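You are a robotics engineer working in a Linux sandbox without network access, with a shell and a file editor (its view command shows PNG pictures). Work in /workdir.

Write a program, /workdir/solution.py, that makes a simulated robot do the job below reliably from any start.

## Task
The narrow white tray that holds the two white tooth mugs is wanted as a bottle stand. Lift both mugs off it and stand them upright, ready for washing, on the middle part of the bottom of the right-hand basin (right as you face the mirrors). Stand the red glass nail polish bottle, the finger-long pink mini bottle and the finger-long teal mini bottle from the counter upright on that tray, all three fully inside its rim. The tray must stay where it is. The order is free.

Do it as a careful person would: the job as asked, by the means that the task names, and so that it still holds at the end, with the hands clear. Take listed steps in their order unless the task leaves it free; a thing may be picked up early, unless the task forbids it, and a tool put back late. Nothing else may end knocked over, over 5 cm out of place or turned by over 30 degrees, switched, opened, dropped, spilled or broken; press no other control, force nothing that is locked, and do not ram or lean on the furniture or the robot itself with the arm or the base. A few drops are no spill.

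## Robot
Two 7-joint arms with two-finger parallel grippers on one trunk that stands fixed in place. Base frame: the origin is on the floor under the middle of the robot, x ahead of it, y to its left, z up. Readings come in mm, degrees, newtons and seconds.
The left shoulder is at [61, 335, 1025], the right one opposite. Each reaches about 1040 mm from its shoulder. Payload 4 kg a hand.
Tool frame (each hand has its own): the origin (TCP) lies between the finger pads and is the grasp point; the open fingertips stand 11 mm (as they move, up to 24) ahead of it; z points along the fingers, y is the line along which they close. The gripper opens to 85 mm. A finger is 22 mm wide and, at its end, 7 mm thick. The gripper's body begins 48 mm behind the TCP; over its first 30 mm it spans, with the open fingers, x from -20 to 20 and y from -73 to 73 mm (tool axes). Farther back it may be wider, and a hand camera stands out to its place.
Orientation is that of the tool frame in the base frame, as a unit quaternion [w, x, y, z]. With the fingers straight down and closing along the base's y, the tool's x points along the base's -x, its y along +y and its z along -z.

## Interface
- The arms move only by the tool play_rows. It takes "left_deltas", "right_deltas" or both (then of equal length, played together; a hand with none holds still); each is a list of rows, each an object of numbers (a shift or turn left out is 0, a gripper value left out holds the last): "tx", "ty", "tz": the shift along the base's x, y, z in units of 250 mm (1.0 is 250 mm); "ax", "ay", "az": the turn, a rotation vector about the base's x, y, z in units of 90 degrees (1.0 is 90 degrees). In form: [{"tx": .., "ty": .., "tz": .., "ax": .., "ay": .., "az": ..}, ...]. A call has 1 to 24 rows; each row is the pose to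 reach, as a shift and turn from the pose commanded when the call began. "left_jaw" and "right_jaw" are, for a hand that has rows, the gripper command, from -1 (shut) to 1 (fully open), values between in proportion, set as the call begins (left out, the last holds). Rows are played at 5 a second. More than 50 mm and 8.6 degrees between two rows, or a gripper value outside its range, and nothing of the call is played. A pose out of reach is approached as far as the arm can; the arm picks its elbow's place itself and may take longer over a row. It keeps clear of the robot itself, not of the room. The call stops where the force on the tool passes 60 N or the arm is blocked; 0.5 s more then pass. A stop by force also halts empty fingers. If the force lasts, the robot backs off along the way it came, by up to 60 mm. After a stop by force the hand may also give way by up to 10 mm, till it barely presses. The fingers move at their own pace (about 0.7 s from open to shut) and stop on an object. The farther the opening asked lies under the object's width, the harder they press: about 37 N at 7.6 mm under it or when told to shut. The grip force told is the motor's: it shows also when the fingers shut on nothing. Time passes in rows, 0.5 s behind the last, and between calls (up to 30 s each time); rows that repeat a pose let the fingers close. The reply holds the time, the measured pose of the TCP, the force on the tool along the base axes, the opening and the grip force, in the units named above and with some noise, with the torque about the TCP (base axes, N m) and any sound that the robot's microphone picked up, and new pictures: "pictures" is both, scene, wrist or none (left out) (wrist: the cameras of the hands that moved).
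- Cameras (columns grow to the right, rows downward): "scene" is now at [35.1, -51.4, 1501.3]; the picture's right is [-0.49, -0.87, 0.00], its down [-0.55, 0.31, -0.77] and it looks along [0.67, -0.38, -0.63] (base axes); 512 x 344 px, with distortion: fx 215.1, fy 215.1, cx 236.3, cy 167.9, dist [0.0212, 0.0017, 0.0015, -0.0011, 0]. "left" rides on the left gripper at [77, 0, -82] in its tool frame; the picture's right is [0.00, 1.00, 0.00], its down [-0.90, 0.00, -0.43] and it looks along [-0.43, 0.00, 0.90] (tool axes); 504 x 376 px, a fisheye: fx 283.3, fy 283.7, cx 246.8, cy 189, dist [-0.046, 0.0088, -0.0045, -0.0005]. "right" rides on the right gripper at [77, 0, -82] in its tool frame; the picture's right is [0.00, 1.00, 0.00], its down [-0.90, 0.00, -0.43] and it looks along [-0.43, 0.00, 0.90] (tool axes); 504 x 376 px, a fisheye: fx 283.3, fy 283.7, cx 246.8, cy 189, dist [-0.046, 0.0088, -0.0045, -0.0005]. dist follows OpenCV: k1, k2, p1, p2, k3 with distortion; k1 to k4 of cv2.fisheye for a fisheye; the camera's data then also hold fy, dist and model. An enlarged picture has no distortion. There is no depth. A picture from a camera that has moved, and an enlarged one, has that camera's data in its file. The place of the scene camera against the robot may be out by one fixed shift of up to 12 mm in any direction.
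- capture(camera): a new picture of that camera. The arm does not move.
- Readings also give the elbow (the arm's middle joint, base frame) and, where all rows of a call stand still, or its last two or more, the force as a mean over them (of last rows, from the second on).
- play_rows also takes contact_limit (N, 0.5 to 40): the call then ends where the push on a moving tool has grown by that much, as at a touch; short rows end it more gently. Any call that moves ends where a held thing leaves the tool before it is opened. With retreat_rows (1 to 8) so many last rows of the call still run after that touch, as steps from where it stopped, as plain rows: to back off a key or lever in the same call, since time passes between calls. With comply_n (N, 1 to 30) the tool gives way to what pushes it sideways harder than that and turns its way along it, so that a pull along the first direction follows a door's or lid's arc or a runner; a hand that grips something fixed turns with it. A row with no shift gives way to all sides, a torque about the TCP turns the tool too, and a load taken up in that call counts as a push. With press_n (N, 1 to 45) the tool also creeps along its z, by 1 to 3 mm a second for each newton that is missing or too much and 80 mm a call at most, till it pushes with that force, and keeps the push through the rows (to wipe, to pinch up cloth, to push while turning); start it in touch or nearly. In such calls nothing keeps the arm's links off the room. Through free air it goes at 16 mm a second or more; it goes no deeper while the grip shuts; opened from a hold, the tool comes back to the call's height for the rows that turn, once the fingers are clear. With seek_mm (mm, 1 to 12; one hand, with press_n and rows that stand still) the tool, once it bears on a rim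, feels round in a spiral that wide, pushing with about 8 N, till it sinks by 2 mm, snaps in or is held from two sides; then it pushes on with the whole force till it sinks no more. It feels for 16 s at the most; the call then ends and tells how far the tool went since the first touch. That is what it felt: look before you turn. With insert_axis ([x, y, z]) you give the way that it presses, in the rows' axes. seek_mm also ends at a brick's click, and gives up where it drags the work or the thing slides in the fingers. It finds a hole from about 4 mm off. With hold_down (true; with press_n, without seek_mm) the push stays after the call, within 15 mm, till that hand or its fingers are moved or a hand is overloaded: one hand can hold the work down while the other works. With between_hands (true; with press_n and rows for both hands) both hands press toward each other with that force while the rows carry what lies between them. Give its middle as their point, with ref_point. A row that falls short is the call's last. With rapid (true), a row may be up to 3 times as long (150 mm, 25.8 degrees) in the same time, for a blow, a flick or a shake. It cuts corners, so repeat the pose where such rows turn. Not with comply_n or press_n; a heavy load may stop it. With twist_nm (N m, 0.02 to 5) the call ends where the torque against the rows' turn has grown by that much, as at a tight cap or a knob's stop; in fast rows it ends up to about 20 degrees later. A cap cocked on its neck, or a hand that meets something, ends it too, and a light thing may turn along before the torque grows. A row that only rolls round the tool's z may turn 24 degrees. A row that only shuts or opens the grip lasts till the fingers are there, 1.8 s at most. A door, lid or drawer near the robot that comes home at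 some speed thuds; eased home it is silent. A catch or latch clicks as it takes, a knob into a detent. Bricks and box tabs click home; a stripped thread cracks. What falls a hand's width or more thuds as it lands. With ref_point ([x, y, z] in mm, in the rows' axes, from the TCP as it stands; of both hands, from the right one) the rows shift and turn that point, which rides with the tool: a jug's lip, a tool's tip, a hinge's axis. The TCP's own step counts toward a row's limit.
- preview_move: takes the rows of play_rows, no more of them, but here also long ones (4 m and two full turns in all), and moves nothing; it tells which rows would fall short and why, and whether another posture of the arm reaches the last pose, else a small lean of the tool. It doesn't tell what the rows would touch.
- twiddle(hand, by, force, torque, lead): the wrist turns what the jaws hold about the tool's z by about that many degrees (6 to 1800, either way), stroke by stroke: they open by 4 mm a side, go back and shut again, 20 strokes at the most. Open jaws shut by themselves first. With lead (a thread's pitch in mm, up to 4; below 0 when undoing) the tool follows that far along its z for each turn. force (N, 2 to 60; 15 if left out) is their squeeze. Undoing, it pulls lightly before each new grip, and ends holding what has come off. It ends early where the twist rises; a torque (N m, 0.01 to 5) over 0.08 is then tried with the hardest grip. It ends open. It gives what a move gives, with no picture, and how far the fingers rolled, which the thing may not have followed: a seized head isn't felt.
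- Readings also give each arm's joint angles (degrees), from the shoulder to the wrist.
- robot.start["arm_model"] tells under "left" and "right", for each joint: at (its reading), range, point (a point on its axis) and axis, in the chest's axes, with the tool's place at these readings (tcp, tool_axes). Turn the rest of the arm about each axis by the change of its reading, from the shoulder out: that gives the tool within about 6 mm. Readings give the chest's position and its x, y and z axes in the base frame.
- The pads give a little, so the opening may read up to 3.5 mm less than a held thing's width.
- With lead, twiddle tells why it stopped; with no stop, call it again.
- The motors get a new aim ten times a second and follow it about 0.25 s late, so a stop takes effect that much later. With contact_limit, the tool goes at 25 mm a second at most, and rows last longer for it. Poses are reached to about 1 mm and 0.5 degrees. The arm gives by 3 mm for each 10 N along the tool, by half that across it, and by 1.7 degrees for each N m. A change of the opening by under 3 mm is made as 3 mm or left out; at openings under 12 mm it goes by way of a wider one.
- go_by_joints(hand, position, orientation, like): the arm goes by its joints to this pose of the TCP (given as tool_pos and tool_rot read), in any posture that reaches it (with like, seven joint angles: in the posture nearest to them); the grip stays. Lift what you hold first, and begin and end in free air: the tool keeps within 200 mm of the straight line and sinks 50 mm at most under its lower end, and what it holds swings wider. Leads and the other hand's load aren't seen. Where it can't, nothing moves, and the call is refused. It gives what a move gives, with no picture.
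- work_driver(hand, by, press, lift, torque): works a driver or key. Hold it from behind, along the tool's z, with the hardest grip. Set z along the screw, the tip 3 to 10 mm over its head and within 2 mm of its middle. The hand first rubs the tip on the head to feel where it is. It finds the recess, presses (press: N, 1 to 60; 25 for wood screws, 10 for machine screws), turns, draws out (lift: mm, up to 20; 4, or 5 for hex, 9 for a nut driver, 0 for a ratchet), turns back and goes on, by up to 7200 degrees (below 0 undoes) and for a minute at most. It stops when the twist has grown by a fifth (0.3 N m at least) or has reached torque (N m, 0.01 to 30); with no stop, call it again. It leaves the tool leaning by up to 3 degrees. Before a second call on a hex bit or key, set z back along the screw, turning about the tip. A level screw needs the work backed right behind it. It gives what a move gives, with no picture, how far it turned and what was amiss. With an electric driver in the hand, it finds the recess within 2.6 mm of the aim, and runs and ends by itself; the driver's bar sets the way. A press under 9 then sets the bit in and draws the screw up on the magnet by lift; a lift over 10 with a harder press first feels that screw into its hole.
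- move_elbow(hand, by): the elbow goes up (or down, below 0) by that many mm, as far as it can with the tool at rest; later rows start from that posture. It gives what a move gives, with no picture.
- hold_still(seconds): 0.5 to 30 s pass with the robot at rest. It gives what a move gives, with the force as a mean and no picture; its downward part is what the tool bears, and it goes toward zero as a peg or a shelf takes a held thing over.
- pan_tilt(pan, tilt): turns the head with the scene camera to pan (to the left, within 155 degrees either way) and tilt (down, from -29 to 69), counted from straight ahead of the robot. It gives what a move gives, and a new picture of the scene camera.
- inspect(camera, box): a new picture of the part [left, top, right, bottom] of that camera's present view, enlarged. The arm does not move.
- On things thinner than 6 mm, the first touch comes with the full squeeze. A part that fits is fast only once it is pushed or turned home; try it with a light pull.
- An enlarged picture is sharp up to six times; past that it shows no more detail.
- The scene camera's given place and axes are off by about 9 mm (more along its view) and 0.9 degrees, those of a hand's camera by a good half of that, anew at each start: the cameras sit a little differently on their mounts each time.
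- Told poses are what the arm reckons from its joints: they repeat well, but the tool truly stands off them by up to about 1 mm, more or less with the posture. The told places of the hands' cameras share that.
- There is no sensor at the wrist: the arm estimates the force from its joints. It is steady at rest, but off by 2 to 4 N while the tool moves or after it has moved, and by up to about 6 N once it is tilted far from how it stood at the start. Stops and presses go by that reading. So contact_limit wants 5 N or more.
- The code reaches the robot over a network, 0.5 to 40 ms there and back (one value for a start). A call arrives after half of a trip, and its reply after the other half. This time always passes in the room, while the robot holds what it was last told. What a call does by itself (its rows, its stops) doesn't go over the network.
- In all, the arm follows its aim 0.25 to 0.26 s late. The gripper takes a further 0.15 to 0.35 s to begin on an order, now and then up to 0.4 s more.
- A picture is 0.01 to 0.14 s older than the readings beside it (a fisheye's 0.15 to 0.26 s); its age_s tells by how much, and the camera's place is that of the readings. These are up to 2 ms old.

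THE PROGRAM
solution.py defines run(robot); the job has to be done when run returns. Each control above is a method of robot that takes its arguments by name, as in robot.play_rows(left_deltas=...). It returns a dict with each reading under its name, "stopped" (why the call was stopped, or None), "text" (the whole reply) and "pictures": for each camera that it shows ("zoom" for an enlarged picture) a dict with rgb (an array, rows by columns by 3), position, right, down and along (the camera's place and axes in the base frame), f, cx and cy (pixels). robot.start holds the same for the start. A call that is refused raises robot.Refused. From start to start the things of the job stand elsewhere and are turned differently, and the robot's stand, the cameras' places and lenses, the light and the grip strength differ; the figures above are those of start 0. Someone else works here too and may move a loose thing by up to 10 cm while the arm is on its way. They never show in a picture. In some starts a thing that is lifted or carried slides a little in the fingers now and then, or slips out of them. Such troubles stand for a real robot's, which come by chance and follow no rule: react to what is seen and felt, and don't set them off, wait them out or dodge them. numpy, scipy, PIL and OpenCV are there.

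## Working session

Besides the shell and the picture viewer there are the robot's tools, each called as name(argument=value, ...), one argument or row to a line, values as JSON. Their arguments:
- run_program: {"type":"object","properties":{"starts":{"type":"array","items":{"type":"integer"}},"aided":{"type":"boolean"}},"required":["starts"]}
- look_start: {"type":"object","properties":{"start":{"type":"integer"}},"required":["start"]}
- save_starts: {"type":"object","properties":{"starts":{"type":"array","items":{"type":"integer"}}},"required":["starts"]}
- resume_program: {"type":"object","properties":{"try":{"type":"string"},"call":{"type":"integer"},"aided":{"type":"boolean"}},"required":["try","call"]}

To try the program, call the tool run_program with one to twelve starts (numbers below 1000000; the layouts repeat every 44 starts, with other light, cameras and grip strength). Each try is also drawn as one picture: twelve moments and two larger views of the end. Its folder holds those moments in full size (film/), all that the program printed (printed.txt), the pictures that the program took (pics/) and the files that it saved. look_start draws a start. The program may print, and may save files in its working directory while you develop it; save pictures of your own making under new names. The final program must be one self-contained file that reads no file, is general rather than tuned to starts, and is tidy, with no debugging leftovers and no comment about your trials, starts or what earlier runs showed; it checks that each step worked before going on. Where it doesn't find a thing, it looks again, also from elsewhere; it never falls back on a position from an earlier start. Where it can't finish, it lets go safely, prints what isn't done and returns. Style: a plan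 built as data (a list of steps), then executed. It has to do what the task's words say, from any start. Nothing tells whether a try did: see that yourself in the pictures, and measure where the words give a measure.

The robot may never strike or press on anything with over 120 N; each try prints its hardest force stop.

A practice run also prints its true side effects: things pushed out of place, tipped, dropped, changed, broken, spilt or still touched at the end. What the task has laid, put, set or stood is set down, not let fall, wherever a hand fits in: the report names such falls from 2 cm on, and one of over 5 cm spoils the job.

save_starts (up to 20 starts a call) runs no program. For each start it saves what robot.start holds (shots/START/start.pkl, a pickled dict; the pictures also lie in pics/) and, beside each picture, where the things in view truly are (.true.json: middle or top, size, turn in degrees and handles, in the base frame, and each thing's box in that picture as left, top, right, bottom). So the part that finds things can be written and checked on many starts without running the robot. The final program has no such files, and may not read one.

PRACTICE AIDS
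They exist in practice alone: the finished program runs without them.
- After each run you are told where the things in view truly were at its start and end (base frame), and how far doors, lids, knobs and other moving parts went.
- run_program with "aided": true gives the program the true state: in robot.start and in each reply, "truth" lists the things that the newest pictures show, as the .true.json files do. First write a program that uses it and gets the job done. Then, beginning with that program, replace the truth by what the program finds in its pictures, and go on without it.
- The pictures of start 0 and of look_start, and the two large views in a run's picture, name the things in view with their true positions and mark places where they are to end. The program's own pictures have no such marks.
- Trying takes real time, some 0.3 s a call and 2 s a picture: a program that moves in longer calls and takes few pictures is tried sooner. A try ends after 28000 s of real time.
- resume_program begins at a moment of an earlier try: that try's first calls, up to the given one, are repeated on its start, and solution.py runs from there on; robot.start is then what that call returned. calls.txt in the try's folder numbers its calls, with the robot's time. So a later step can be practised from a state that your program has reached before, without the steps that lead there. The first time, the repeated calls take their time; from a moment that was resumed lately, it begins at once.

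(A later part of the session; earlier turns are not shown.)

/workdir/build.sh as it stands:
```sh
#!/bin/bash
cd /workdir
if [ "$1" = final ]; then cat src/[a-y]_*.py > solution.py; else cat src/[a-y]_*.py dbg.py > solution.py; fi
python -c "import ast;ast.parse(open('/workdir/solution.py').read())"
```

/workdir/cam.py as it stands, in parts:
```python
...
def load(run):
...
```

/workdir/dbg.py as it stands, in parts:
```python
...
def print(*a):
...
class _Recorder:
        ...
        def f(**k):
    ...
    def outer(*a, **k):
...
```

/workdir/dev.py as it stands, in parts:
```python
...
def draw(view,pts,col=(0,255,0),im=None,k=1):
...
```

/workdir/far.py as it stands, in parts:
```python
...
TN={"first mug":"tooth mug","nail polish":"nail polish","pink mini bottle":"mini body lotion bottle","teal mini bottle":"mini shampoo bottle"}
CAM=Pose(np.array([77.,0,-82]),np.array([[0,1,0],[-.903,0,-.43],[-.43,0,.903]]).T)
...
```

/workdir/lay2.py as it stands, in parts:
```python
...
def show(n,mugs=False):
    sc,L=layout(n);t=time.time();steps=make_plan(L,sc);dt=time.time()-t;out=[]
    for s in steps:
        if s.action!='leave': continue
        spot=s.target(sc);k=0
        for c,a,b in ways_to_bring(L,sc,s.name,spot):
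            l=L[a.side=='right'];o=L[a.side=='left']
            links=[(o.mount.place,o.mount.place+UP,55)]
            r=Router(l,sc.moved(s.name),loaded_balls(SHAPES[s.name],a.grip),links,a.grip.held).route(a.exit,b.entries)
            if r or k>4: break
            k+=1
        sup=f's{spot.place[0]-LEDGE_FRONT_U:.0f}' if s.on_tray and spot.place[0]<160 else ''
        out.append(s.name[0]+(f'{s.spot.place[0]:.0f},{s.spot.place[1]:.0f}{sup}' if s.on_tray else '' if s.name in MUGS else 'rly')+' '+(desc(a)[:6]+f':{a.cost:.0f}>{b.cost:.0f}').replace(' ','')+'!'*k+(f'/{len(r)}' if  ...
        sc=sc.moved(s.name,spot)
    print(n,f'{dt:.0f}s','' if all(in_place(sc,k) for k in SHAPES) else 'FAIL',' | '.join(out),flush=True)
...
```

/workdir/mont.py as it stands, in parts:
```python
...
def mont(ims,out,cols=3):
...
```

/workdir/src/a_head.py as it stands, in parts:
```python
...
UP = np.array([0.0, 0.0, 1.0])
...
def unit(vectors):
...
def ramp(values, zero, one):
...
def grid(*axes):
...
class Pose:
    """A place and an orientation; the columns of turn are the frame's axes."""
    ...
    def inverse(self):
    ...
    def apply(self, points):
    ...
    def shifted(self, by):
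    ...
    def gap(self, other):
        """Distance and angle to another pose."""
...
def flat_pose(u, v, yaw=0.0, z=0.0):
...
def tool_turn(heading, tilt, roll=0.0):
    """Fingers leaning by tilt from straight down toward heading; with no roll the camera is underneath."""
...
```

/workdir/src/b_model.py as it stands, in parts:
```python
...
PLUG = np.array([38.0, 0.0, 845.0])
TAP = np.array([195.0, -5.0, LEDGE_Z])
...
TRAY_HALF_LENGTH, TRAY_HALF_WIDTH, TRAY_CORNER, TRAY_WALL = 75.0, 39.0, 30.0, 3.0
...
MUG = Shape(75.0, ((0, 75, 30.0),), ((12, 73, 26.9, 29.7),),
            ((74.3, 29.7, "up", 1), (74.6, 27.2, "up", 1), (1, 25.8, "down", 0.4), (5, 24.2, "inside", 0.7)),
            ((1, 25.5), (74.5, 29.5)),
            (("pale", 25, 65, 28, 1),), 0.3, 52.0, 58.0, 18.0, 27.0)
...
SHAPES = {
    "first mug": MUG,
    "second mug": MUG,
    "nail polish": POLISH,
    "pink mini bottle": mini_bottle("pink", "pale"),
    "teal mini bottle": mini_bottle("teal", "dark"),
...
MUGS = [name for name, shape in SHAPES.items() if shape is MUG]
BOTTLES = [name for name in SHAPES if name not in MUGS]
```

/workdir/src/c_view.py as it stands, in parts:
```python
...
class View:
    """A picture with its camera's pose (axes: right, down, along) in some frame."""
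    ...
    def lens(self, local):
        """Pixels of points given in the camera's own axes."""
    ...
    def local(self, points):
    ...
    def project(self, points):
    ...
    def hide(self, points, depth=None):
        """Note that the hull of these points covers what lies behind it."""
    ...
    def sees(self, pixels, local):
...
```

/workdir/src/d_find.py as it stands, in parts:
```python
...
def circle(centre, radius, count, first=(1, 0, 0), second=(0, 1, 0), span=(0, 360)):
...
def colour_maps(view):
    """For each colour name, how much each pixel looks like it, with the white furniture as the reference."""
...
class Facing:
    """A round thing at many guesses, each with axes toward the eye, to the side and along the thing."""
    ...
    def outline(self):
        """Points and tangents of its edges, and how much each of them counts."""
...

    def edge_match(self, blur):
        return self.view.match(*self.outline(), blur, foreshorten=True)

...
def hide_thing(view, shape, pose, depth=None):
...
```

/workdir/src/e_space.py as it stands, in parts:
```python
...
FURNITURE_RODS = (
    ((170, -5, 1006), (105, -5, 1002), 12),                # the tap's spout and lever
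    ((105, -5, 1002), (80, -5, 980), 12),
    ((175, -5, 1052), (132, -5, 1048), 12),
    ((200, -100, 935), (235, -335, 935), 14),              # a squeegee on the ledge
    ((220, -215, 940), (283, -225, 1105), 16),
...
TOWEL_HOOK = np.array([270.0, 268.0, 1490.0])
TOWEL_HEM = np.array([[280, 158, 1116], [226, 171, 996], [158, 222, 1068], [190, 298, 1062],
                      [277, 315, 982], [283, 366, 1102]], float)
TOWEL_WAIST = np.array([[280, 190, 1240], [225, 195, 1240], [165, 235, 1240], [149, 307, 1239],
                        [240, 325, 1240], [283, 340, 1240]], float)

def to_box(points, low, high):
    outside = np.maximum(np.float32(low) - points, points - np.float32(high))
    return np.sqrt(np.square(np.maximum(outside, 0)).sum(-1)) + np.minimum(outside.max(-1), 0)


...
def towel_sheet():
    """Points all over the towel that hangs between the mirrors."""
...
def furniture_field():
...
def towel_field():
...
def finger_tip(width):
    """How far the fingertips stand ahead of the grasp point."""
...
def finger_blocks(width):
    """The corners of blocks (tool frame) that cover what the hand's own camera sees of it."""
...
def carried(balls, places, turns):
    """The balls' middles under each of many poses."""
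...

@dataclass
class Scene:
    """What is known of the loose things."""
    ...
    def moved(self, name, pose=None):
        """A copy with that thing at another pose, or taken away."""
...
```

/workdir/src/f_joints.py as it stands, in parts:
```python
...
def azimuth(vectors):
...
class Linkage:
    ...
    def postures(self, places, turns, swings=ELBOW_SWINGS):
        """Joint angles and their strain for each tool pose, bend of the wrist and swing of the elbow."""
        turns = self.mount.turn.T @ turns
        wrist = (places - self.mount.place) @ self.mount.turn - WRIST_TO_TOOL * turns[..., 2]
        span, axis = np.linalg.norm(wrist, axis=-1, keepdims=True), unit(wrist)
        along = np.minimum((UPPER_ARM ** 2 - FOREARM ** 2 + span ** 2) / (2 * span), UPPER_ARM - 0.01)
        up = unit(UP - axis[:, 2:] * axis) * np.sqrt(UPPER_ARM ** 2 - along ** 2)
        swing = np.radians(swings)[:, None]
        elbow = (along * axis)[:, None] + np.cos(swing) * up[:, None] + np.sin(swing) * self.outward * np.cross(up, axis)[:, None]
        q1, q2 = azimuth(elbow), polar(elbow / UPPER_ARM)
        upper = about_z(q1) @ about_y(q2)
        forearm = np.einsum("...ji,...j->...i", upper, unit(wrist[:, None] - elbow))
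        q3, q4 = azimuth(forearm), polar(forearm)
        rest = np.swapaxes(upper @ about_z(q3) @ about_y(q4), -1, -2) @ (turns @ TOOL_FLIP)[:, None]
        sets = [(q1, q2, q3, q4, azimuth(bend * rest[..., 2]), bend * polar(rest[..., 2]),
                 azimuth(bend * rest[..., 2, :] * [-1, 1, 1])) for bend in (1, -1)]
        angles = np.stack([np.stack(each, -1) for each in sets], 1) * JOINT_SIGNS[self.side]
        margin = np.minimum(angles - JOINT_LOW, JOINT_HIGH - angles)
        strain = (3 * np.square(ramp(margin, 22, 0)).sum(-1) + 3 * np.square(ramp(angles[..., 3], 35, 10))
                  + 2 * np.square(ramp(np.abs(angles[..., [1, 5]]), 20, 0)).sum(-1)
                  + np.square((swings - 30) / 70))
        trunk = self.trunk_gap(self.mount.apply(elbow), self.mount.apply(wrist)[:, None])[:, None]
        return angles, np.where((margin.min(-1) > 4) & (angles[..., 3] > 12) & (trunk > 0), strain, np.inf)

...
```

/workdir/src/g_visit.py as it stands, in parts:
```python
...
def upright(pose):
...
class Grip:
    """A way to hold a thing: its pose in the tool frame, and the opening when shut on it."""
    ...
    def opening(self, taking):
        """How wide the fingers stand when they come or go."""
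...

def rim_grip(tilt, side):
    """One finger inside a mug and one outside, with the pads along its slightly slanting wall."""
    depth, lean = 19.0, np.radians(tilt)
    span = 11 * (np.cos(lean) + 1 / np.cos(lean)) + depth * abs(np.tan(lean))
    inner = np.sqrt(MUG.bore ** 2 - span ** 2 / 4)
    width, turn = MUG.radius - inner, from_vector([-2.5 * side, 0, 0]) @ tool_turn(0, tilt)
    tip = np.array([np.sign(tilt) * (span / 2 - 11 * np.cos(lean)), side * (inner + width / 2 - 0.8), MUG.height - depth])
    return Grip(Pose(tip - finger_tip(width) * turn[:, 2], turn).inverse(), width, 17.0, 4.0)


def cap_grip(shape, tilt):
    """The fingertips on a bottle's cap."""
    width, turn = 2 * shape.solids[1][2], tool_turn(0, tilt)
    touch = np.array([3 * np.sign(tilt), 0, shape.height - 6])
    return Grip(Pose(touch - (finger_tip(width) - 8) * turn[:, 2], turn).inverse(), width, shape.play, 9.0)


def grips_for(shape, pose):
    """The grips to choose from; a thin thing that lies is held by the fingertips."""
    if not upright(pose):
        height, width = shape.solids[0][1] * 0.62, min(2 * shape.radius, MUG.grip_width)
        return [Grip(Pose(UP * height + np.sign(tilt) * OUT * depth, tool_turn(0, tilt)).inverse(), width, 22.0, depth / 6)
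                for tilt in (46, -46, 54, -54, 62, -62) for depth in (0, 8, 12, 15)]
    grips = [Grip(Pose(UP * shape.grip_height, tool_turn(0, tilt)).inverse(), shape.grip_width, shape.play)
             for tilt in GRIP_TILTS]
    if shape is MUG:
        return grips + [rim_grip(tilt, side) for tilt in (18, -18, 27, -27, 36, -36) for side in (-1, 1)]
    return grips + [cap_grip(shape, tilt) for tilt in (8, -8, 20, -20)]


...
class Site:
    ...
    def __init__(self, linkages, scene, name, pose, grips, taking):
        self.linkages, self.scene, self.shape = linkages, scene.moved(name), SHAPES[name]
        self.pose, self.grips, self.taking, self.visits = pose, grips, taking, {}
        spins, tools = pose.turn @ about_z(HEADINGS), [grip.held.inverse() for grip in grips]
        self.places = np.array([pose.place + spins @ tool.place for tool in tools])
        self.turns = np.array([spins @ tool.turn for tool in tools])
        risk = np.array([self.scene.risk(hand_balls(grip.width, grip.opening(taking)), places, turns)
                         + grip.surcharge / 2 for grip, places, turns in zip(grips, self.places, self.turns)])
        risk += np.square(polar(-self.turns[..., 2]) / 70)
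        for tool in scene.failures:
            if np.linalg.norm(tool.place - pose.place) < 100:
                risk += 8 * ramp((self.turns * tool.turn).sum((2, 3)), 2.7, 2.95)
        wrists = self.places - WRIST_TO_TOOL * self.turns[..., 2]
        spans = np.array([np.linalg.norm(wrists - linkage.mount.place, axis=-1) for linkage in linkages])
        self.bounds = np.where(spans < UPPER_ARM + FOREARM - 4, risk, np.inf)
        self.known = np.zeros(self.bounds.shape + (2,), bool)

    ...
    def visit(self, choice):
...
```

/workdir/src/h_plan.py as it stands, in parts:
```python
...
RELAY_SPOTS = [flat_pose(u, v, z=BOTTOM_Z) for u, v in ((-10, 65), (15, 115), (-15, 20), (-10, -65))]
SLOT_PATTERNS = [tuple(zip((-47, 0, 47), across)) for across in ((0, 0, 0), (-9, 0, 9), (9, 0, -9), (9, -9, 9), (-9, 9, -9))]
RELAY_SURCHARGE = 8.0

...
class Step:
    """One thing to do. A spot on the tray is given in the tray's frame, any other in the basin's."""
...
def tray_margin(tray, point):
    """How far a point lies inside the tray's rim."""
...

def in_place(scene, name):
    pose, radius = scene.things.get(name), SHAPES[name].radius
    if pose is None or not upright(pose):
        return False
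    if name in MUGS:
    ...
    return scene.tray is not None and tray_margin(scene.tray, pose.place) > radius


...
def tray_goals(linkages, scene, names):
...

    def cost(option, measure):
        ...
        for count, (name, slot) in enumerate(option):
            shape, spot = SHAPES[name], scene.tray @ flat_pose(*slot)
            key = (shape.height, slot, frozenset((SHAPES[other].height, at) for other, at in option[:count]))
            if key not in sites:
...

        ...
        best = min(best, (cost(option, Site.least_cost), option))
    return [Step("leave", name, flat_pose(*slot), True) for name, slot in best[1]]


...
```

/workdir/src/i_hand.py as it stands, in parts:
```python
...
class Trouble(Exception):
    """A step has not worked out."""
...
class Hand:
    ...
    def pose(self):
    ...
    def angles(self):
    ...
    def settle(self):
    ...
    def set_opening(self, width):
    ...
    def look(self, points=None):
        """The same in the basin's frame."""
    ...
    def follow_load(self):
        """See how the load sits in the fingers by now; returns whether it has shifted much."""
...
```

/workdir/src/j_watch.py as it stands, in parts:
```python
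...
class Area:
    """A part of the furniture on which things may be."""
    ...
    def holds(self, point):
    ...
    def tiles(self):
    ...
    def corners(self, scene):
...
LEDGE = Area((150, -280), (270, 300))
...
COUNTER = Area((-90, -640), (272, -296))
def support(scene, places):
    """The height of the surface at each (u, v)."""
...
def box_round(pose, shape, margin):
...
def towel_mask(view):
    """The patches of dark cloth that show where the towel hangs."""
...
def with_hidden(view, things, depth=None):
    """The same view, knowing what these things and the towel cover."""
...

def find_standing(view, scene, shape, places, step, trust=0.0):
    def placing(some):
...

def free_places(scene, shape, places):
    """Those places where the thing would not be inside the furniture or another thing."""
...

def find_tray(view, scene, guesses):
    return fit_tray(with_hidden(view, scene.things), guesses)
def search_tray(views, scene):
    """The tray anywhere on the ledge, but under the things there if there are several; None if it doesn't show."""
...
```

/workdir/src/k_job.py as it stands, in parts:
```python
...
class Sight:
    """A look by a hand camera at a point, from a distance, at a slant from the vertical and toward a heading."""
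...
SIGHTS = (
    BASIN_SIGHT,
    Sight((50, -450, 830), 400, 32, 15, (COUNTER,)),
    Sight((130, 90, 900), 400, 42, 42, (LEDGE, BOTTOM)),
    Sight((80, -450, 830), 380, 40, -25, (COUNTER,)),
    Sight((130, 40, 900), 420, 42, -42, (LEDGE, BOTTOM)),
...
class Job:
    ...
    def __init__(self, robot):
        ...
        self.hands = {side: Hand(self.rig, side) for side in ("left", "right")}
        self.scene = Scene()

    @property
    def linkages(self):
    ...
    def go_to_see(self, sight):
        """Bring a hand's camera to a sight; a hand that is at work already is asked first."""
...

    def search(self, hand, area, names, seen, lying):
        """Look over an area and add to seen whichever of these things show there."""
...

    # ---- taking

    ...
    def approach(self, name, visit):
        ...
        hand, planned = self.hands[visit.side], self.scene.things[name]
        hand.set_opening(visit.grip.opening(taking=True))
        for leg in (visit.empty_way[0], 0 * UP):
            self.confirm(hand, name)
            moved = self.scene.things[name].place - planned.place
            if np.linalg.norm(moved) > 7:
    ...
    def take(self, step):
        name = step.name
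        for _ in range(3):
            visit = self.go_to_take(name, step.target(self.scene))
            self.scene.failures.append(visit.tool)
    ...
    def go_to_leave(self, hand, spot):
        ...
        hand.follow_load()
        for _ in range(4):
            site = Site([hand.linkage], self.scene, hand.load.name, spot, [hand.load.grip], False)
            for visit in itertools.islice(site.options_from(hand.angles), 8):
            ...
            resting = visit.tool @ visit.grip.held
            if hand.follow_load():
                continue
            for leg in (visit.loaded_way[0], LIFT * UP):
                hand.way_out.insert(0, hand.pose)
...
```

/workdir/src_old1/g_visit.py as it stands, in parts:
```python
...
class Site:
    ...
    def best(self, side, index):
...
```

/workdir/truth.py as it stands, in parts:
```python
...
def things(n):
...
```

```bash
cd /workdir && export OMP_NUM_THREADS=1 OPENBLAS_NUM_THREADS=1; cat > t1.py <<'EOF'
from showf import *
ims=[]
hem=np.concatenate([np.linspace(a,b,25) for a,b in zip(TOWEL_HEM,TOWEL_HEM[1:])])
for run in ('016_start2','016_start4','016_start5','017_start10','017_start13','017_start14','016_start1','017_start8'):
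  F=pickle.load(open(f'runs/{run}/finds.pkl','rb'))
  a=[d for d in F if d['tag']=='basin'][0];b=[d for d in F if d['tag']=='stand' and np.linalg.norm(d['pose'][0]-d['fit'][0])<330][0]
  for d in (a,b):
    v=View(d['pic'],Pose(*d['pose']))
    if d is a:
        v.pose=Pose(*d['fit']).inverse()@v.pose;im=draw(v,hem,k=3);c=(v.project(np.array([220,220,1020.]))*3).astype(int);x,y=np.clip(c-160,0,None);im=im[y:y+320,x:x+320]
    else: im=cv2.resize(draw(v,hem),(320,320),interpolation=cv2.INTER_AREA)
    cv2.putText(im,run[9:],(5,25),0,0.8,(255,255,0),2);ims.append(im)
mont(ims,'v/a.png',4)
EOF
python t1.py
```

```text
(no output)
```

View /workdir/v/a.png

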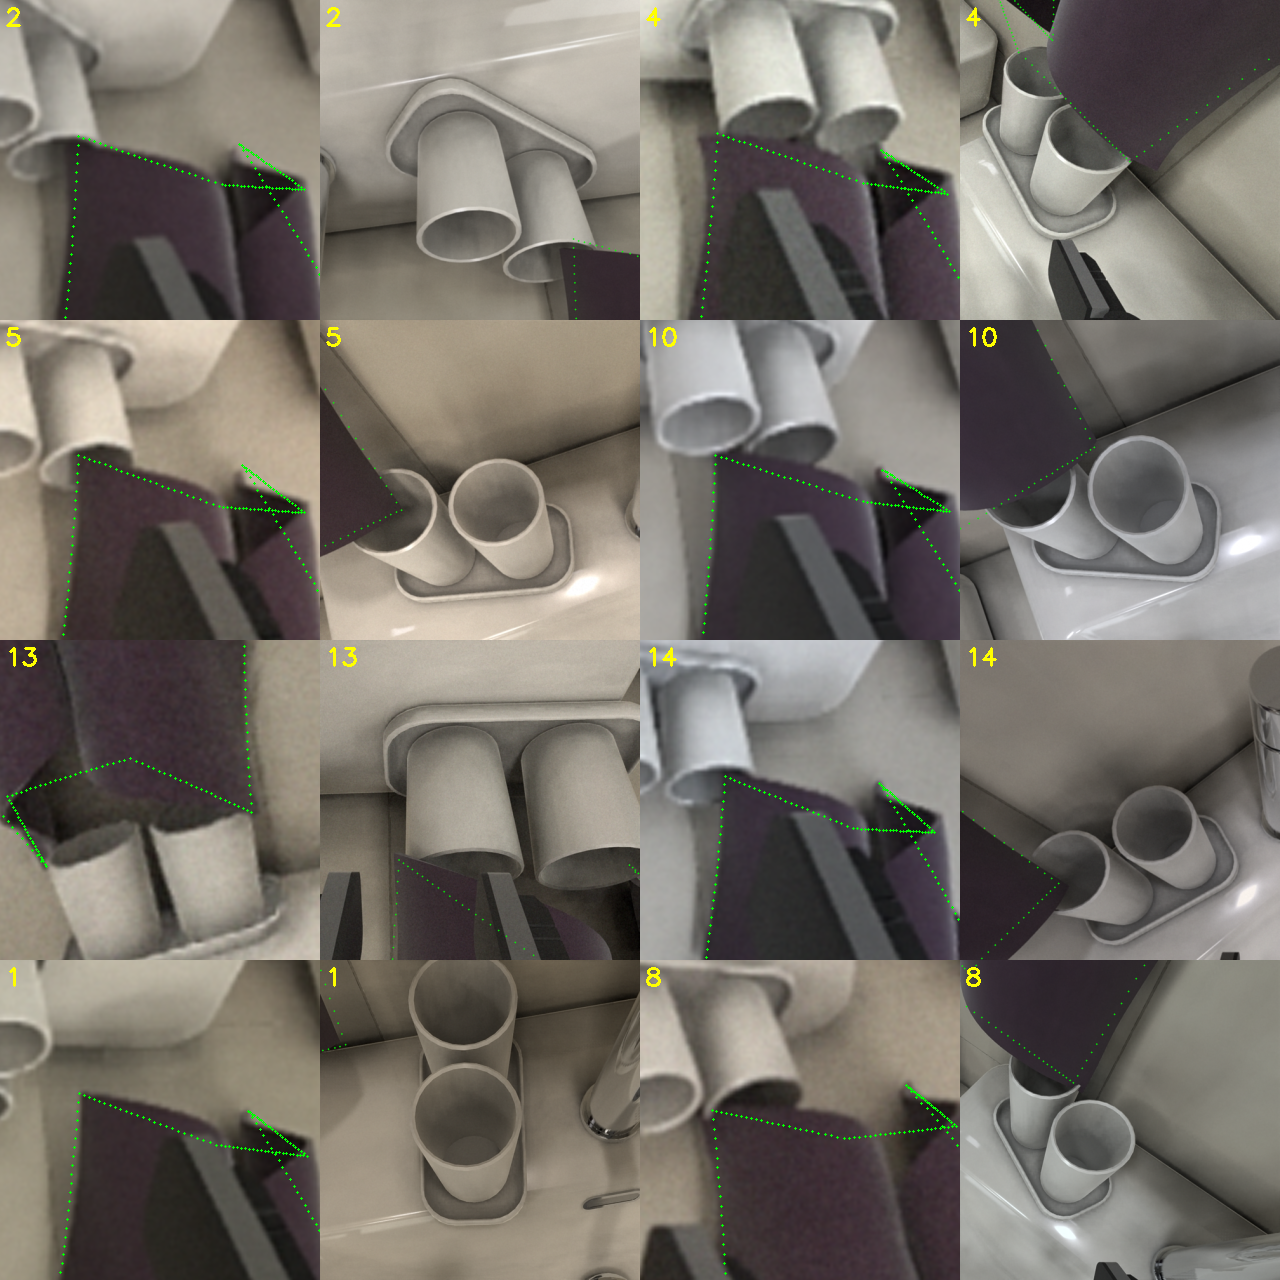

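```bash
cd /workdir && export OMP_NUM_THREADS=1 OPENBLAS_NUM_THREADS=1; cat > tw.py <<'EOF'
from far import *
V=[]
for run in sorted(glob.glob('runs/01[67]*')):
  F=pickle.load(open(f'{run}/finds.pkl','rb'));seen=set();near=0
  touched=run.split('start')[1] in('2','4','5','10','13','14')
  for d in F:
    if d['tag'] not in('basin','stand','tray') or id(d['pic']) in seen or (touched and d['i']>22): continue
    seen.add(id(d['pic']));v=View(d['pic'],Pose(*d['pose']))
    if d['tag']=='basin': v.pose=Pose(*d['fit']).inverse()@v.pose
    p=v.project(towel_sheet())
    if ((p>0)&(p<v.size)).all(1).mean()<0.02: continue
    m=cv2.dilate(np.uint8(towel_mask(v)),np.ones((5,5)));dark=(colour_maps(v)['dark']>0.5)&(m==0)
    tool=v.pose@CAM.inverse()
    for w in (85,70,50,30):
        for b in finger_blocks(w): v.hide(tool.apply(b))
        if d['tag']!='stand' or np.linalg.norm(d['pose'][0]-d['fit'][0])>330: break
    for t in d['truth']:
        if t['name'] in TN.values() and 'centre' in t and d['tag']!='basin':
            sh=SHAPES[[k for k in TN if TN[k]==t['name']][0]];hide_thing(v,sh,Pose(Pose(*d['room']).inverse().apply(t['centre'])-UP*sh.height/2,np.eye(3)))
    ok=((v.free>5000)|(m>0))&~dark
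    V.append((v,m[::4,::4]>0,ok[::4,::4]))
V=V[::2];print(len(V))
H0=np.array([[280,158,1116],[226,171,996],[190,198,1020],[160,235,1052],[190,298,1062],[277,315,982],[283,366,1102]],float)
W0=np.array([[280,190,1240],[225,195,1240],[195,212,1240],[165,240,1240],[149,307,1239],[240,325,1240],[283,340,1240]],float)
def loss(H,W):
    P=np.linspace(H,W,9);tot=0
    for v,m,ok in V:
        loc=v.local(P);px=np.round(v.lens(loc)/4).astype(np.int32);im=np.zeros(m.shape,np.uint8)
        for i in range(len(H)-1):
            q=px[:,i:i+2][loc[:,i:i+2,2]>15]
            if len(q)>2: cv2.fillConvexPoly(im,cv2.convexHull(q),1)
        tot+=np.sqrt(((im>0)!=m)[ok].sum()+30)
    return tot/len(V)+1e-4*(np.square(H-H0).sum()+np.square(W-W0).sum())
print('old',loss(np.insert(TOWEL_HEM,2,TOWEL_HEM[1:3].mean(0),0),np.insert(TOWEL_WAIST,2,TOWEL_WAIST[1:3].mean(0),0)))
x=np.r_[H0.ravel(),W0[:,:2].ravel()];f=lambda x:loss(x[:21].reshape(7,3),np.c_[x[21:].reshape(7,2),W0[:,2]]);best=f(x);print(best);rng=np.random.default_rng(0)
for it in range(5000):
    y=x.copy();k=rng.integers(14);s=slice(3*k,3*k+3) if k<7 else slice(21+2*(k-7),23+2*(k-7));y[s]+=rng.normal(0,rng.choice([2,5,12]),len(y[s]))
    if (l:=f(y))<best: x,best=y,l
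print(best);print(x[:21].reshape(7,3).round().astype(int).tolist());print(x[21:].reshape(7,2).round().astype(int).tolist())
EOF
time python tw.py
```

```text
57
old 16.36787602055324
15.854596408963824
13.612687226483594
[[294, 163, 1111], [225, 175, 999], [195, 198, 1021], [171, 249, 1059], [194, 299, 1052], [279, 309, 987], [280, 372, 1107]]
[[276, 204], [225, 193], [196, 211], [169, 236], [159, 298], [241, 325], [281, 344]]
real	0m37.986s
user	0m36.257s
sys	0m1.684s
```

```bash
cd /workdir && cp -r src src_old3 && python - <<'EOF'
def sub(p,*pairs):
    s=open(p).read()
    for a,b in zip(pairs[::2],pairs[1::2]):
        assert s.count(a)==1,(p,a,s.count(a));s=s.replace(a,b)
    open(p,'w').write(s)
def between(p,a,b,new):
    s=open(p).read();i=s.index(a);j=s.index(b,i) if b else len(s);open(p,'w').write(s[:i]+new+s[j:])

between('src/e_space.py','TOWEL_HEM =','\n\ndef to_box','''TOWEL_HEM = np.array([[280, 160, 1113], [225, 173, 997], [193, 198, 1019], [167, 243, 1055], [192, 298, 1055],
                      [278, 311, 985], [281, 370, 1105]], float)
TOWEL_WAIST = np.array([[278, 198, 1240], [225, 193, 1240], [195, 211, 1240], [167, 236, 1240], [155, 301, 1240],
                        [241, 325, 1240], [282, 342, 1240]], float)
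''')
sub('src/f_joints.py','(angles[..., 3] > 12)','(angles[..., 3] > 17)')
sub('src/g_visit.py','depth, lean = 19.0, np.radians(tilt)','depth, lean = 24.0, np.radians(tilt)',
'''def cap_grip(shape, tilt):''','''def low_grip(tilt):
    """The fingertips low on a mug's sides."""
    turn = tool_turn(0, tilt)
    return Grip(Pose(30 * UP - 12 * turn[:, 2], turn).inverse(), MUG.grip_width - 1, MUG.play, 2.0)


def cap_grip(shape, tilt):''',
'''        return grips + [rim_grip(tilt, side) for tilt in (18, -18, 27, -27, 36, -36) for side in (-1, 1)]
''','''        grips += [low_grip(tilt) for tilt in (38, -38, 46, -46, 54, 62)]
        return grips + [rim_grip(tilt, side) for tilt in (18, -18, 27, -27, 36, -36) for side in (-1, 1)]
''',
'''def rim_grip(tilt, side):''','''def pinch_risk(grip, places, turns):
    """What it costs that the shutting pads may catch the towel, at each tool pose."""
    sides = np.outer([-0.5, 0.5], [grip.width, grip.opening(taking=True)]).ravel()
    swept = np.float32(grid([-11, 0, 11], sides, finger_tip(grip.width) - np.array([0, 12, 24, 36])))
    return 30 * ramp(towel_field()(carried(swept, places, turns)).min(-1), 20, 4)


def rim_grip(tilt, side):''',
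'''                         + grip.surcharge / 2 for grip, places, turns in zip(grips, self.places, self.turns)])
''','''                         + grip.surcharge / 2 + (pinch_risk(grip, places, turns) if taking else 0)
                         for grip, places, turns in zip(grips, self.places, self.turns)])
''')
sub('src/h_plan.py','''SLOT_PATTERNS = [tuple(zip((-47, 0, 47), across)) for across in ((0, 0, 0), (-9, 0, 9), (9, 0, -9), (9, -9, 9), (-9, 9, -9))]
''','''SLOT_PATTERNS = [tuple(zip((-1, 0, 1), across))
                 for across in ((0, 0, 0), (-1, 0, 1), (1, 0, -1), (1, -1, 1), (-1, 1, -1))]
RIM_CLEARANCE = 11.0
''',
'''def in_place(scene, name):''','''def slot_pose(shape, slot):
    """Where a bottle stands in the tray's frame; slots count from -1 to 1 along and across it."""
    reach = np.array([TRAY_HALF_LENGTH, TRAY_HALF_WIDTH]) - TRAY_WALL - RIM_CLEARANCE - shape.radius
    return flat_pose(*reach * slot)


def in_place(scene, name):''',
'''            shape, spot = SHAPES[name], scene.tray @ flat_pose(*slot)
''','''            shape, spot = SHAPES[name], scene.tray @ slot_pose(SHAPES[name], slot)
''',
'''Step("leave", name, flat_pose(*slot), True)''','''Step("leave", name, slot_pose(SHAPES[name], slot), True)''')
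sub('src/d_find.py','''    def edge_match(self, blur):''','''    def share_seen(self):
        points, _, shown = self.outline()
        local = self.view.local(points)
        return (shown * self.view.sees(self.view.lens(local), local)).sum(1) / shown.sum(1)

    def edge_match(self, blur):''')

between('src/j_watch.py','@dataclass\nclass Find','def find_standing','''def without_fixtures(view):
    """The same view with the plug, the tap and the like blanked out, since their edges resemble a mug's."""
    view, ball = copy.copy(view), unit(grid(*[[-1, 0, 1]] * 3))
    view.hide(circle(PLUG, 36.0, 24)[0], depth=0)
    for start, end, radius in FURNITURE_RODS + ((TAP + 15 * UP, TAP + 130 * UP, 25),):
        view.hide(np.r_[start + radius * ball, end + radius * ball], depth=0)
    return view


@dataclass
class Find:
    """How a thing fits a picture best."""
    pose: Pose
    edges: float
    colours: float
    shape: Shape
    in_sight: float = 1.0                                  # how much of it would show where it was expected

    @property
    def middle(self):
        return self.pose.apply(UP * self.shape.height / 2)

    @property
    def score(self):
        """Over 1 where the thing seems to be there."""
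        if self.shape is MUG:
            return min(self.edges / (0.36 if upright(self.pose) else 0.42), self.colours / 0.3 + 0.5)
        return min((self.edges + 0.5 * self.colours) / 0.62, self.colours / 0.3)

    @property
    def beyond_doubt(self):
        return upright(self.pose) and self.score > 1.4


''')
between('src/j_watch.py','def free_places','def find_tray','''def is_vacant(scene, shape, places):
    """For each (u, v), whether a thing there would not be inside the furniture or another thing."""
    middles = np.float32(np.c_[places, support(scene, places) + shape.radius + 8])
    vacant = furniture_field()(middles) > 0.75 * shape.radius
    for name, pose in scene.things.items():
        apart = np.linalg.norm(places - pose.apply(UP * SHAPES[name].height / 2)[:2], axis=1)
        vacant &= apart > 0.8 * (shape.radius + SHAPES[name].radius)
    return vacant


def find_in(view, scene, shape, area, lying):
    """The best fits of a thing anywhere in an area, leaving out what the known things take up in the picture."""
    view = with_hidden(without_fixtures(view) if shape is MUG else view, scene.things, depth=0)
    for finder, step in [(find_standing, 4.0)] + [(find_lying, 7.0)] * lying:
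        places = area.places(step)
        if len(places := places[is_vacant(scene, shape, places)]):
            yield finder(view, scene, shape, places, step)


def find_near(view, scene, name, reach=24.0):
    """A thing close to where it is believed to be."""
    shape, pose, others = SHAPES[name], scene.things[name], scene.moved(name)
    view = with_hidden(view, others.things)
    places = pose.apply(UP * shape.height / 2)[:2] + Area((-reach, -reach), (reach, reach)).places(2.5)
    find = (find_standing if upright(pose) else find_lying)(view, others, shape, places, 2.5, trust=0.6)
    return replace(find, in_sight=float(Facing(view, shape, pose.place[None], pose.turn[None, :, 2]).share_seen()[0]))


''')

between('src/k_job.py','    def search(self','    # ---- taking','''    def look_closely(self, name, pose):
        """A thing's pose as seen from close by, or None if it isn't about there."""
        scene, shape = self.scene.moved(name, pose), SHAPES[name]
        for heading, slant in ((30, 32), (-35, 40), (0, 52)):
            if hand := self.go_to_see(Sight(tuple(pose.apply(UP * shape.height / 2)), 270, slant, heading)):
                find = find_near(hand.look(box_round(pose, shape, 35)), scene, name, 16.0)
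                if find.score > (1.2 if shape is MUG else 1.0):
                    return find.pose
                if find.in_sight > 0.8:
                    break
        return None

    def note(self, seen, name, pose):
        if pose is not None and is_vacant(seen, SHAPES[name], pose.apply(UP * SHAPES[name].height / 2)[None, :2])[0]:
            seen.things[name] = self.scene.things[name] = pose

    def search(self, views, names, seen, lying):
        """Add to seen whichever of these things show in these views; doubtful ones get a closer look."""
        for name in filter(self.scene.things.__contains__, names):
            finds = [find_near(view, self.scene, name) for tile, view in views if tile.holds(self.scene.things[name].place)]
            if finds and (find := max(finds, key=lambda find: find.score)).score > 1:
                self.note(seen, name, find.pose)
        for name in [name for name in names if name not in seen.things]:
            finds = [find for tile, view in views for find in find_in(view, seen, SHAPES[name], tile, lying)
                     if find.score > 1]
            for find in sorted(finds, key=lambda find: -find.score - 0.3 * upright(find.pose))[:4]:
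                if name not in seen.things and is_vacant(seen, find.shape, find.middle[None, :2])[0]:
                    self.note(seen, name, find.pose if find.beyond_doubt else self.look_closely(name, find.pose))

    def expected(self, name, area):
        alike = [pose for other, pose in self.scene.things.items() if SHAPES[other] is SHAPES[name]]
        return any(area.holds(pose.place) for pose in alike) if alike else area is (LEDGE if name in MUGS else COUNTER)

    def look_over(self, sight, seen, thorough):
        """Look for what is missing from seen: only where it is expected, or else everywhere and lying too."""
        wanted = {area: [name for name in SHAPES if name not in seen.things and (thorough or self.expected(name, area))]
                  for area in sight.areas}
        areas = [area for area in sight.areas if wanted[area] or (area is LEDGE and self.scene.tray is None)]
        if areas and (hand := self.go_to_see(sight)):
            views = [(tile, hand.look(tile.corners(seen))) for area in areas for tile in area.tiles()]
            self.search(views, [name for name in SHAPES if any(name in wanted[area] for area in areas)], seen, thorough)
            if self.scene.tray is None:
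                self.scene.tray = seen.tray = search_tray([each for each in views if each[0] in LEDGE.tiles()], seen)

    def survey(self):
        """Find all things anew, from more sides and in more places as long as one is missing."""
        seen = replace(self.scene, things={})
        for sight in SIGHTS[:2]:
            self.look_over(sight, seen, thorough=False)
        for name in [name for name in self.scene.things if name not in seen.things]:
            self.note(seen, name, self.look_closely(name, self.scene.things[name]))
        self.scene.things = dict(seen.things)
        for sight in SIGHTS:
            self.look_over(sight, seen, thorough=True)
        if self.scene.tray is not None and any(name in BOTTLES for name in self.things_at_tray()):
            self.look_at_tray()

    def confirm(self, hand, name):
        """Check that a thing is about where it should be, unless it is hidden, and note its exact pose."""
        hand.settle()
        find = find_near(hand.look(box_round(self.scene.things[name], SHAPES[name], 30)), self.scene, name)
        if find.score > 0.85:
            self.scene.things[name] = find.pose
        elif find.in_sight > 0.35:
            raise Trouble(f"the {name} isn't where it was expected")

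    def check_around(self, hand, place):
        """Check on the things round a place; returns whether one of them stands otherwise than was thought."""
        names = [name for name, pose in self.scene.things.items() if 10 < np.linalg.norm(pose.place - place) < 170]
        scene = self.scene.moved(hand.load.name, hand.pose @ hand.load.grip.held) if hand.load else self.scene
        view, changed = names and hand.look(), False
        for name in names:
            find = find_near(view, scene, name, 16.0)
            if find.score < 0.5 and find.in_sight > 0.75:
                raise Trouble(f"the {name} has been moved")
            if find.beyond_doubt and np.linalg.norm(find.pose.place - scene.things[name].place) > 7:
                self.scene.things[name], changed = find.pose, True
        return changed

    def things_at_tray(self):
        return [name for name, pose in self.scene.things.items() if tray_margin(self.scene.tray, pose.place) > -30]

    def look_at_tray(self, _step=None):
        """Measure the tray and what stands on it. Unless it has moved, its closest measurement holds."""
        scene, known, names = self.scene, self.scene.tray, self.things_at_tray()
        near = np.arange(-20, 21, 2.5)
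        guesses = np.r_[known.place[:2], azimuth(known.turn[:, 0])] + grid(near, near, np.arange(-24, 25, 4))
        for distance, heading in itertools.product((290,) if names else (195, 240, 290), (0, 35, -35)):
            if not (hand := self.go_to_see(Sight(tuple(known.place), distance, 38, heading))):
                continue
            view = hand.look(known.apply(grid([-95, 95], [-60, 60], [0, 70])))
            finds = {name: find for name in names if (find := find_near(view, scene, name, 16.0)).score > 0.85}
            scene.things.update({name: find.pose for name, find in finds.items()})
            tray, quality = find_tray(view, scene, guesses)
            if quality < 0.35:
                continue
            if distance > self.tray_range and np.less(known.gap(tray), (9, 4)).all():
                scene.things.update({name: find.pose.shifted(known.place - tray.place) for name, find in finds.items()})
            else:
                scene.tray, self.tray_range = tray, distance
            return
        scene.tray, self.tray_range = None, np.inf
        raise Trouble("the tray isn't where it was expected")

''')
sub('src/k_job.py','''        self.scene = Scene()
''','''        self.scene = Scene()
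        self.tray_range = np.inf                           # from how far away the tray was measured
''',
'''        hand.set_opening(visit.grip.opening(taking=True))
        for leg''','''        hand.set_opening(visit.grip.opening(taking=True))
        if self.check_around(hand, planned.place):
            return False
        for leg''',
'''            if hand.follow_load():
                continue
''','''            if hand.follow_load() or self.check_around(hand, spot.place):
                continue
''',
"        for _ in range(3):\n            visit = self.go_to_take","        for _ in range(4):\n            visit = self.go_to_take")
EOF
cat lay.py | head -40; export OMP_NUM_THREADS=1 OPENBLAS_NUM_THREADS=1; sed -i 's/s.spot.place\[0\]:.0f},{s.spot.place\[1\]:.0f}{sup}/s.spot.place[0]:.0f},{s.spot.place[1]:.0f}/' lay2.py; (python lay2.py $(seq 0 2 43) > lay_a.txt & python lay2.py $(seq 1 2 43) > lay_b.txt; wait); sort -n lay_a.txt lay_b.txt | awk -F'|' '{print $1 "|" $2}'; grep -cE "FAIL|NOROUTE" lay_a.txt lay_b.txt
```

```text
from dev import *
NAME={'nail polish':'nail polish','mini body lotion bottle':'pink mini bottle','mini shampoo bottle':'teal mini bottle'}
def layout(n):
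    room=true_room(n);inv=room.inverse();sc=Scene();mugs=[]
    for t in truth.things(n):
        if 'centre' not in t: continue
        p=inv.apply(t['centre'])
        if t['name'] in NAME: sc.things[NAME[t['name']]]=flat_pose(p[0],p[1],0,COUNTER_Z)
        if t['name']=='tooth mug': mugs.append(flat_pose(p[0],p[1],0,TRAY_FLOOR_Z))
        if t['name']=='mug tray': sc.tray=flat_pose(p[0],p[1],t['yaw']+90-azimuth(room.turn[:,0]),TRAY_FLOOR_Z)
    for k,m in zip(MUGS,mugs): sc.things[k]=m
    for k,p in zip(BOTTLES,[(100,-480),(0,-420),(120,-380)]): sc.things.setdefault(k,flat_pose(*p,0,COUNTER_Z))
    chest=inv@flat_pose(0,0,0,1025)
    return sc,[Linkage(s,chest) for s in('left','right')]
def desc(v):
    z=v.tool.turn[:,2];x=v.tool.turn[:,0]
    return f"{v.side[0].upper()}{'r' if v.grip.surcharge==4 else ' '}t{polar(-z):3.0f}{'u' if x[2]<=0 else 'o'} h{azimuth(z) if polar(-z)>1 else azimuth(-x):5.0f} c{v.cost:4.1f} s{min(e.strain for e in v.entries):3.1f}"
0 11s  f Rrt36:5>3/2 | s Lt54:6>9/2 
1 9s  s Lt30:2>0/1 | f Rrt36:3>3/2 
2 9s  s Rrt36:4>2/2 | f Lt46:10>9/1 
3 7s  s Rt30:2>1/2 | f Rrt36:3>6/2 
4 12s  f Lrt36:13>3/2 | s Lt54:8>9/2 
5 10s  s Lrt36:5>2/2 | f Lt38:8>7/2 
6 7s  f Lrt27:4>2/2 | s Rrt36:3>3/2 
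7 5s  f Rrt36:6>3/1 | s Rrt36:3>3/2 
8 11s  f Rt38:6>1/2 | s Lt46:12>5/1 
9 7s  f Lt30:3>0/2 | s Lrt36:4>5/1 
10 10s  f Rt54:4>2/2 | s Lrt36:12>3/1 
11 8s  f Lt15:2>0/2 | s Lrt27:3>3/2 
12 9s  f Lt30:3>1/2 | s Rrt36:3>3/2 
13 25s  f Rt46:15>3/2 | s Rt46:11>5/2 
14 10s  s Lrt36:7>2/2 | f Rrt36:6>4/2 
15 8s  s Lrt36:5>2/2 | f Lrt36:3>5/1 
16 9s  f Lt46:5>2/2 | s Lrt27:10>3/2 
17 6s  s Rrt27:4>2/2 | f Rrt36:5>3/1 
18 6s  f Lt30:6>2/2 | s Lrt27:3>3/1 
19 6s  s Lrt27:5>2/2 | f Lrt18:4>3/1 
20 12s  s Lt38:6>1/2 | f Lt46:6>5/2 
21 7s  f Lt30:4>1/2 | s Lrt36:4>4/2 
22 10s  s Lt38:9>2/2 | f Lt46:8>7/1 
23 9s  f Lrt36:8>2/2 | s Lrt36:4>4/2 
24 9s  f Lt38:7>1/2 | s Rt38:5>4/1 
25 10s  s Lrt36:5>3/2 | f Rrt36:11>3/1 
26 9s  f Lrt36:6>2/2 | s Lrt36:13>3/2 
27 15s  f Rt30:2>1/2 | s Rt46:6>3/1 
28 11s  f Rt46:12>2/2 | s Rt54:9>1/1 
29 12s  s Rrt27:4>2/2 | f Rt46:5>10/2 
30 12s  s Lt38:9>2/2 | f Lt46:9>9/1 
31 10s  f Rrt36:10>3/2 | s Rrt36:10>3/1 
32 17s  f Lrt27:5>2/2 | s Lt46:6>5/2 
33 9s  f Lrt27:5>2/2 | s Lrt27:9>3/1 
34 7s  f Lt38:10>2/2 | s Lrt27:9>5/1 
35 5s  f Lrt36:4>3/2 | s Rrt36:3>3/2 
36 11s  s Lrt27:4>2/2 | f Lt38:7>7/2 
37 9s  f Rrt36:12>3/2 | s Rrt36:3>5/2 
38 13s  s Lt38:3>1/2 | f Rrt36:3>7/2 
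39 8s  s Rrt27:4>2/2 | f Lt46:8>7/1 
40 12s  s Lrt36:8>2/2 | f Lt54:10>9/2 
41 7s  f Lt38:10>2/2 | s Lrt36:9>5/1 
42 8s  f Rrt36:7>2/2 | s Lrt27:8>5/1 
43 12s  s Lt30:2>1/2 | f Lrt36:17>3/1 
lay_a.txt:0
lay_b.txt:0
```

```bash
cd /workdir && ./build.sh
```

```text
(no output)
```

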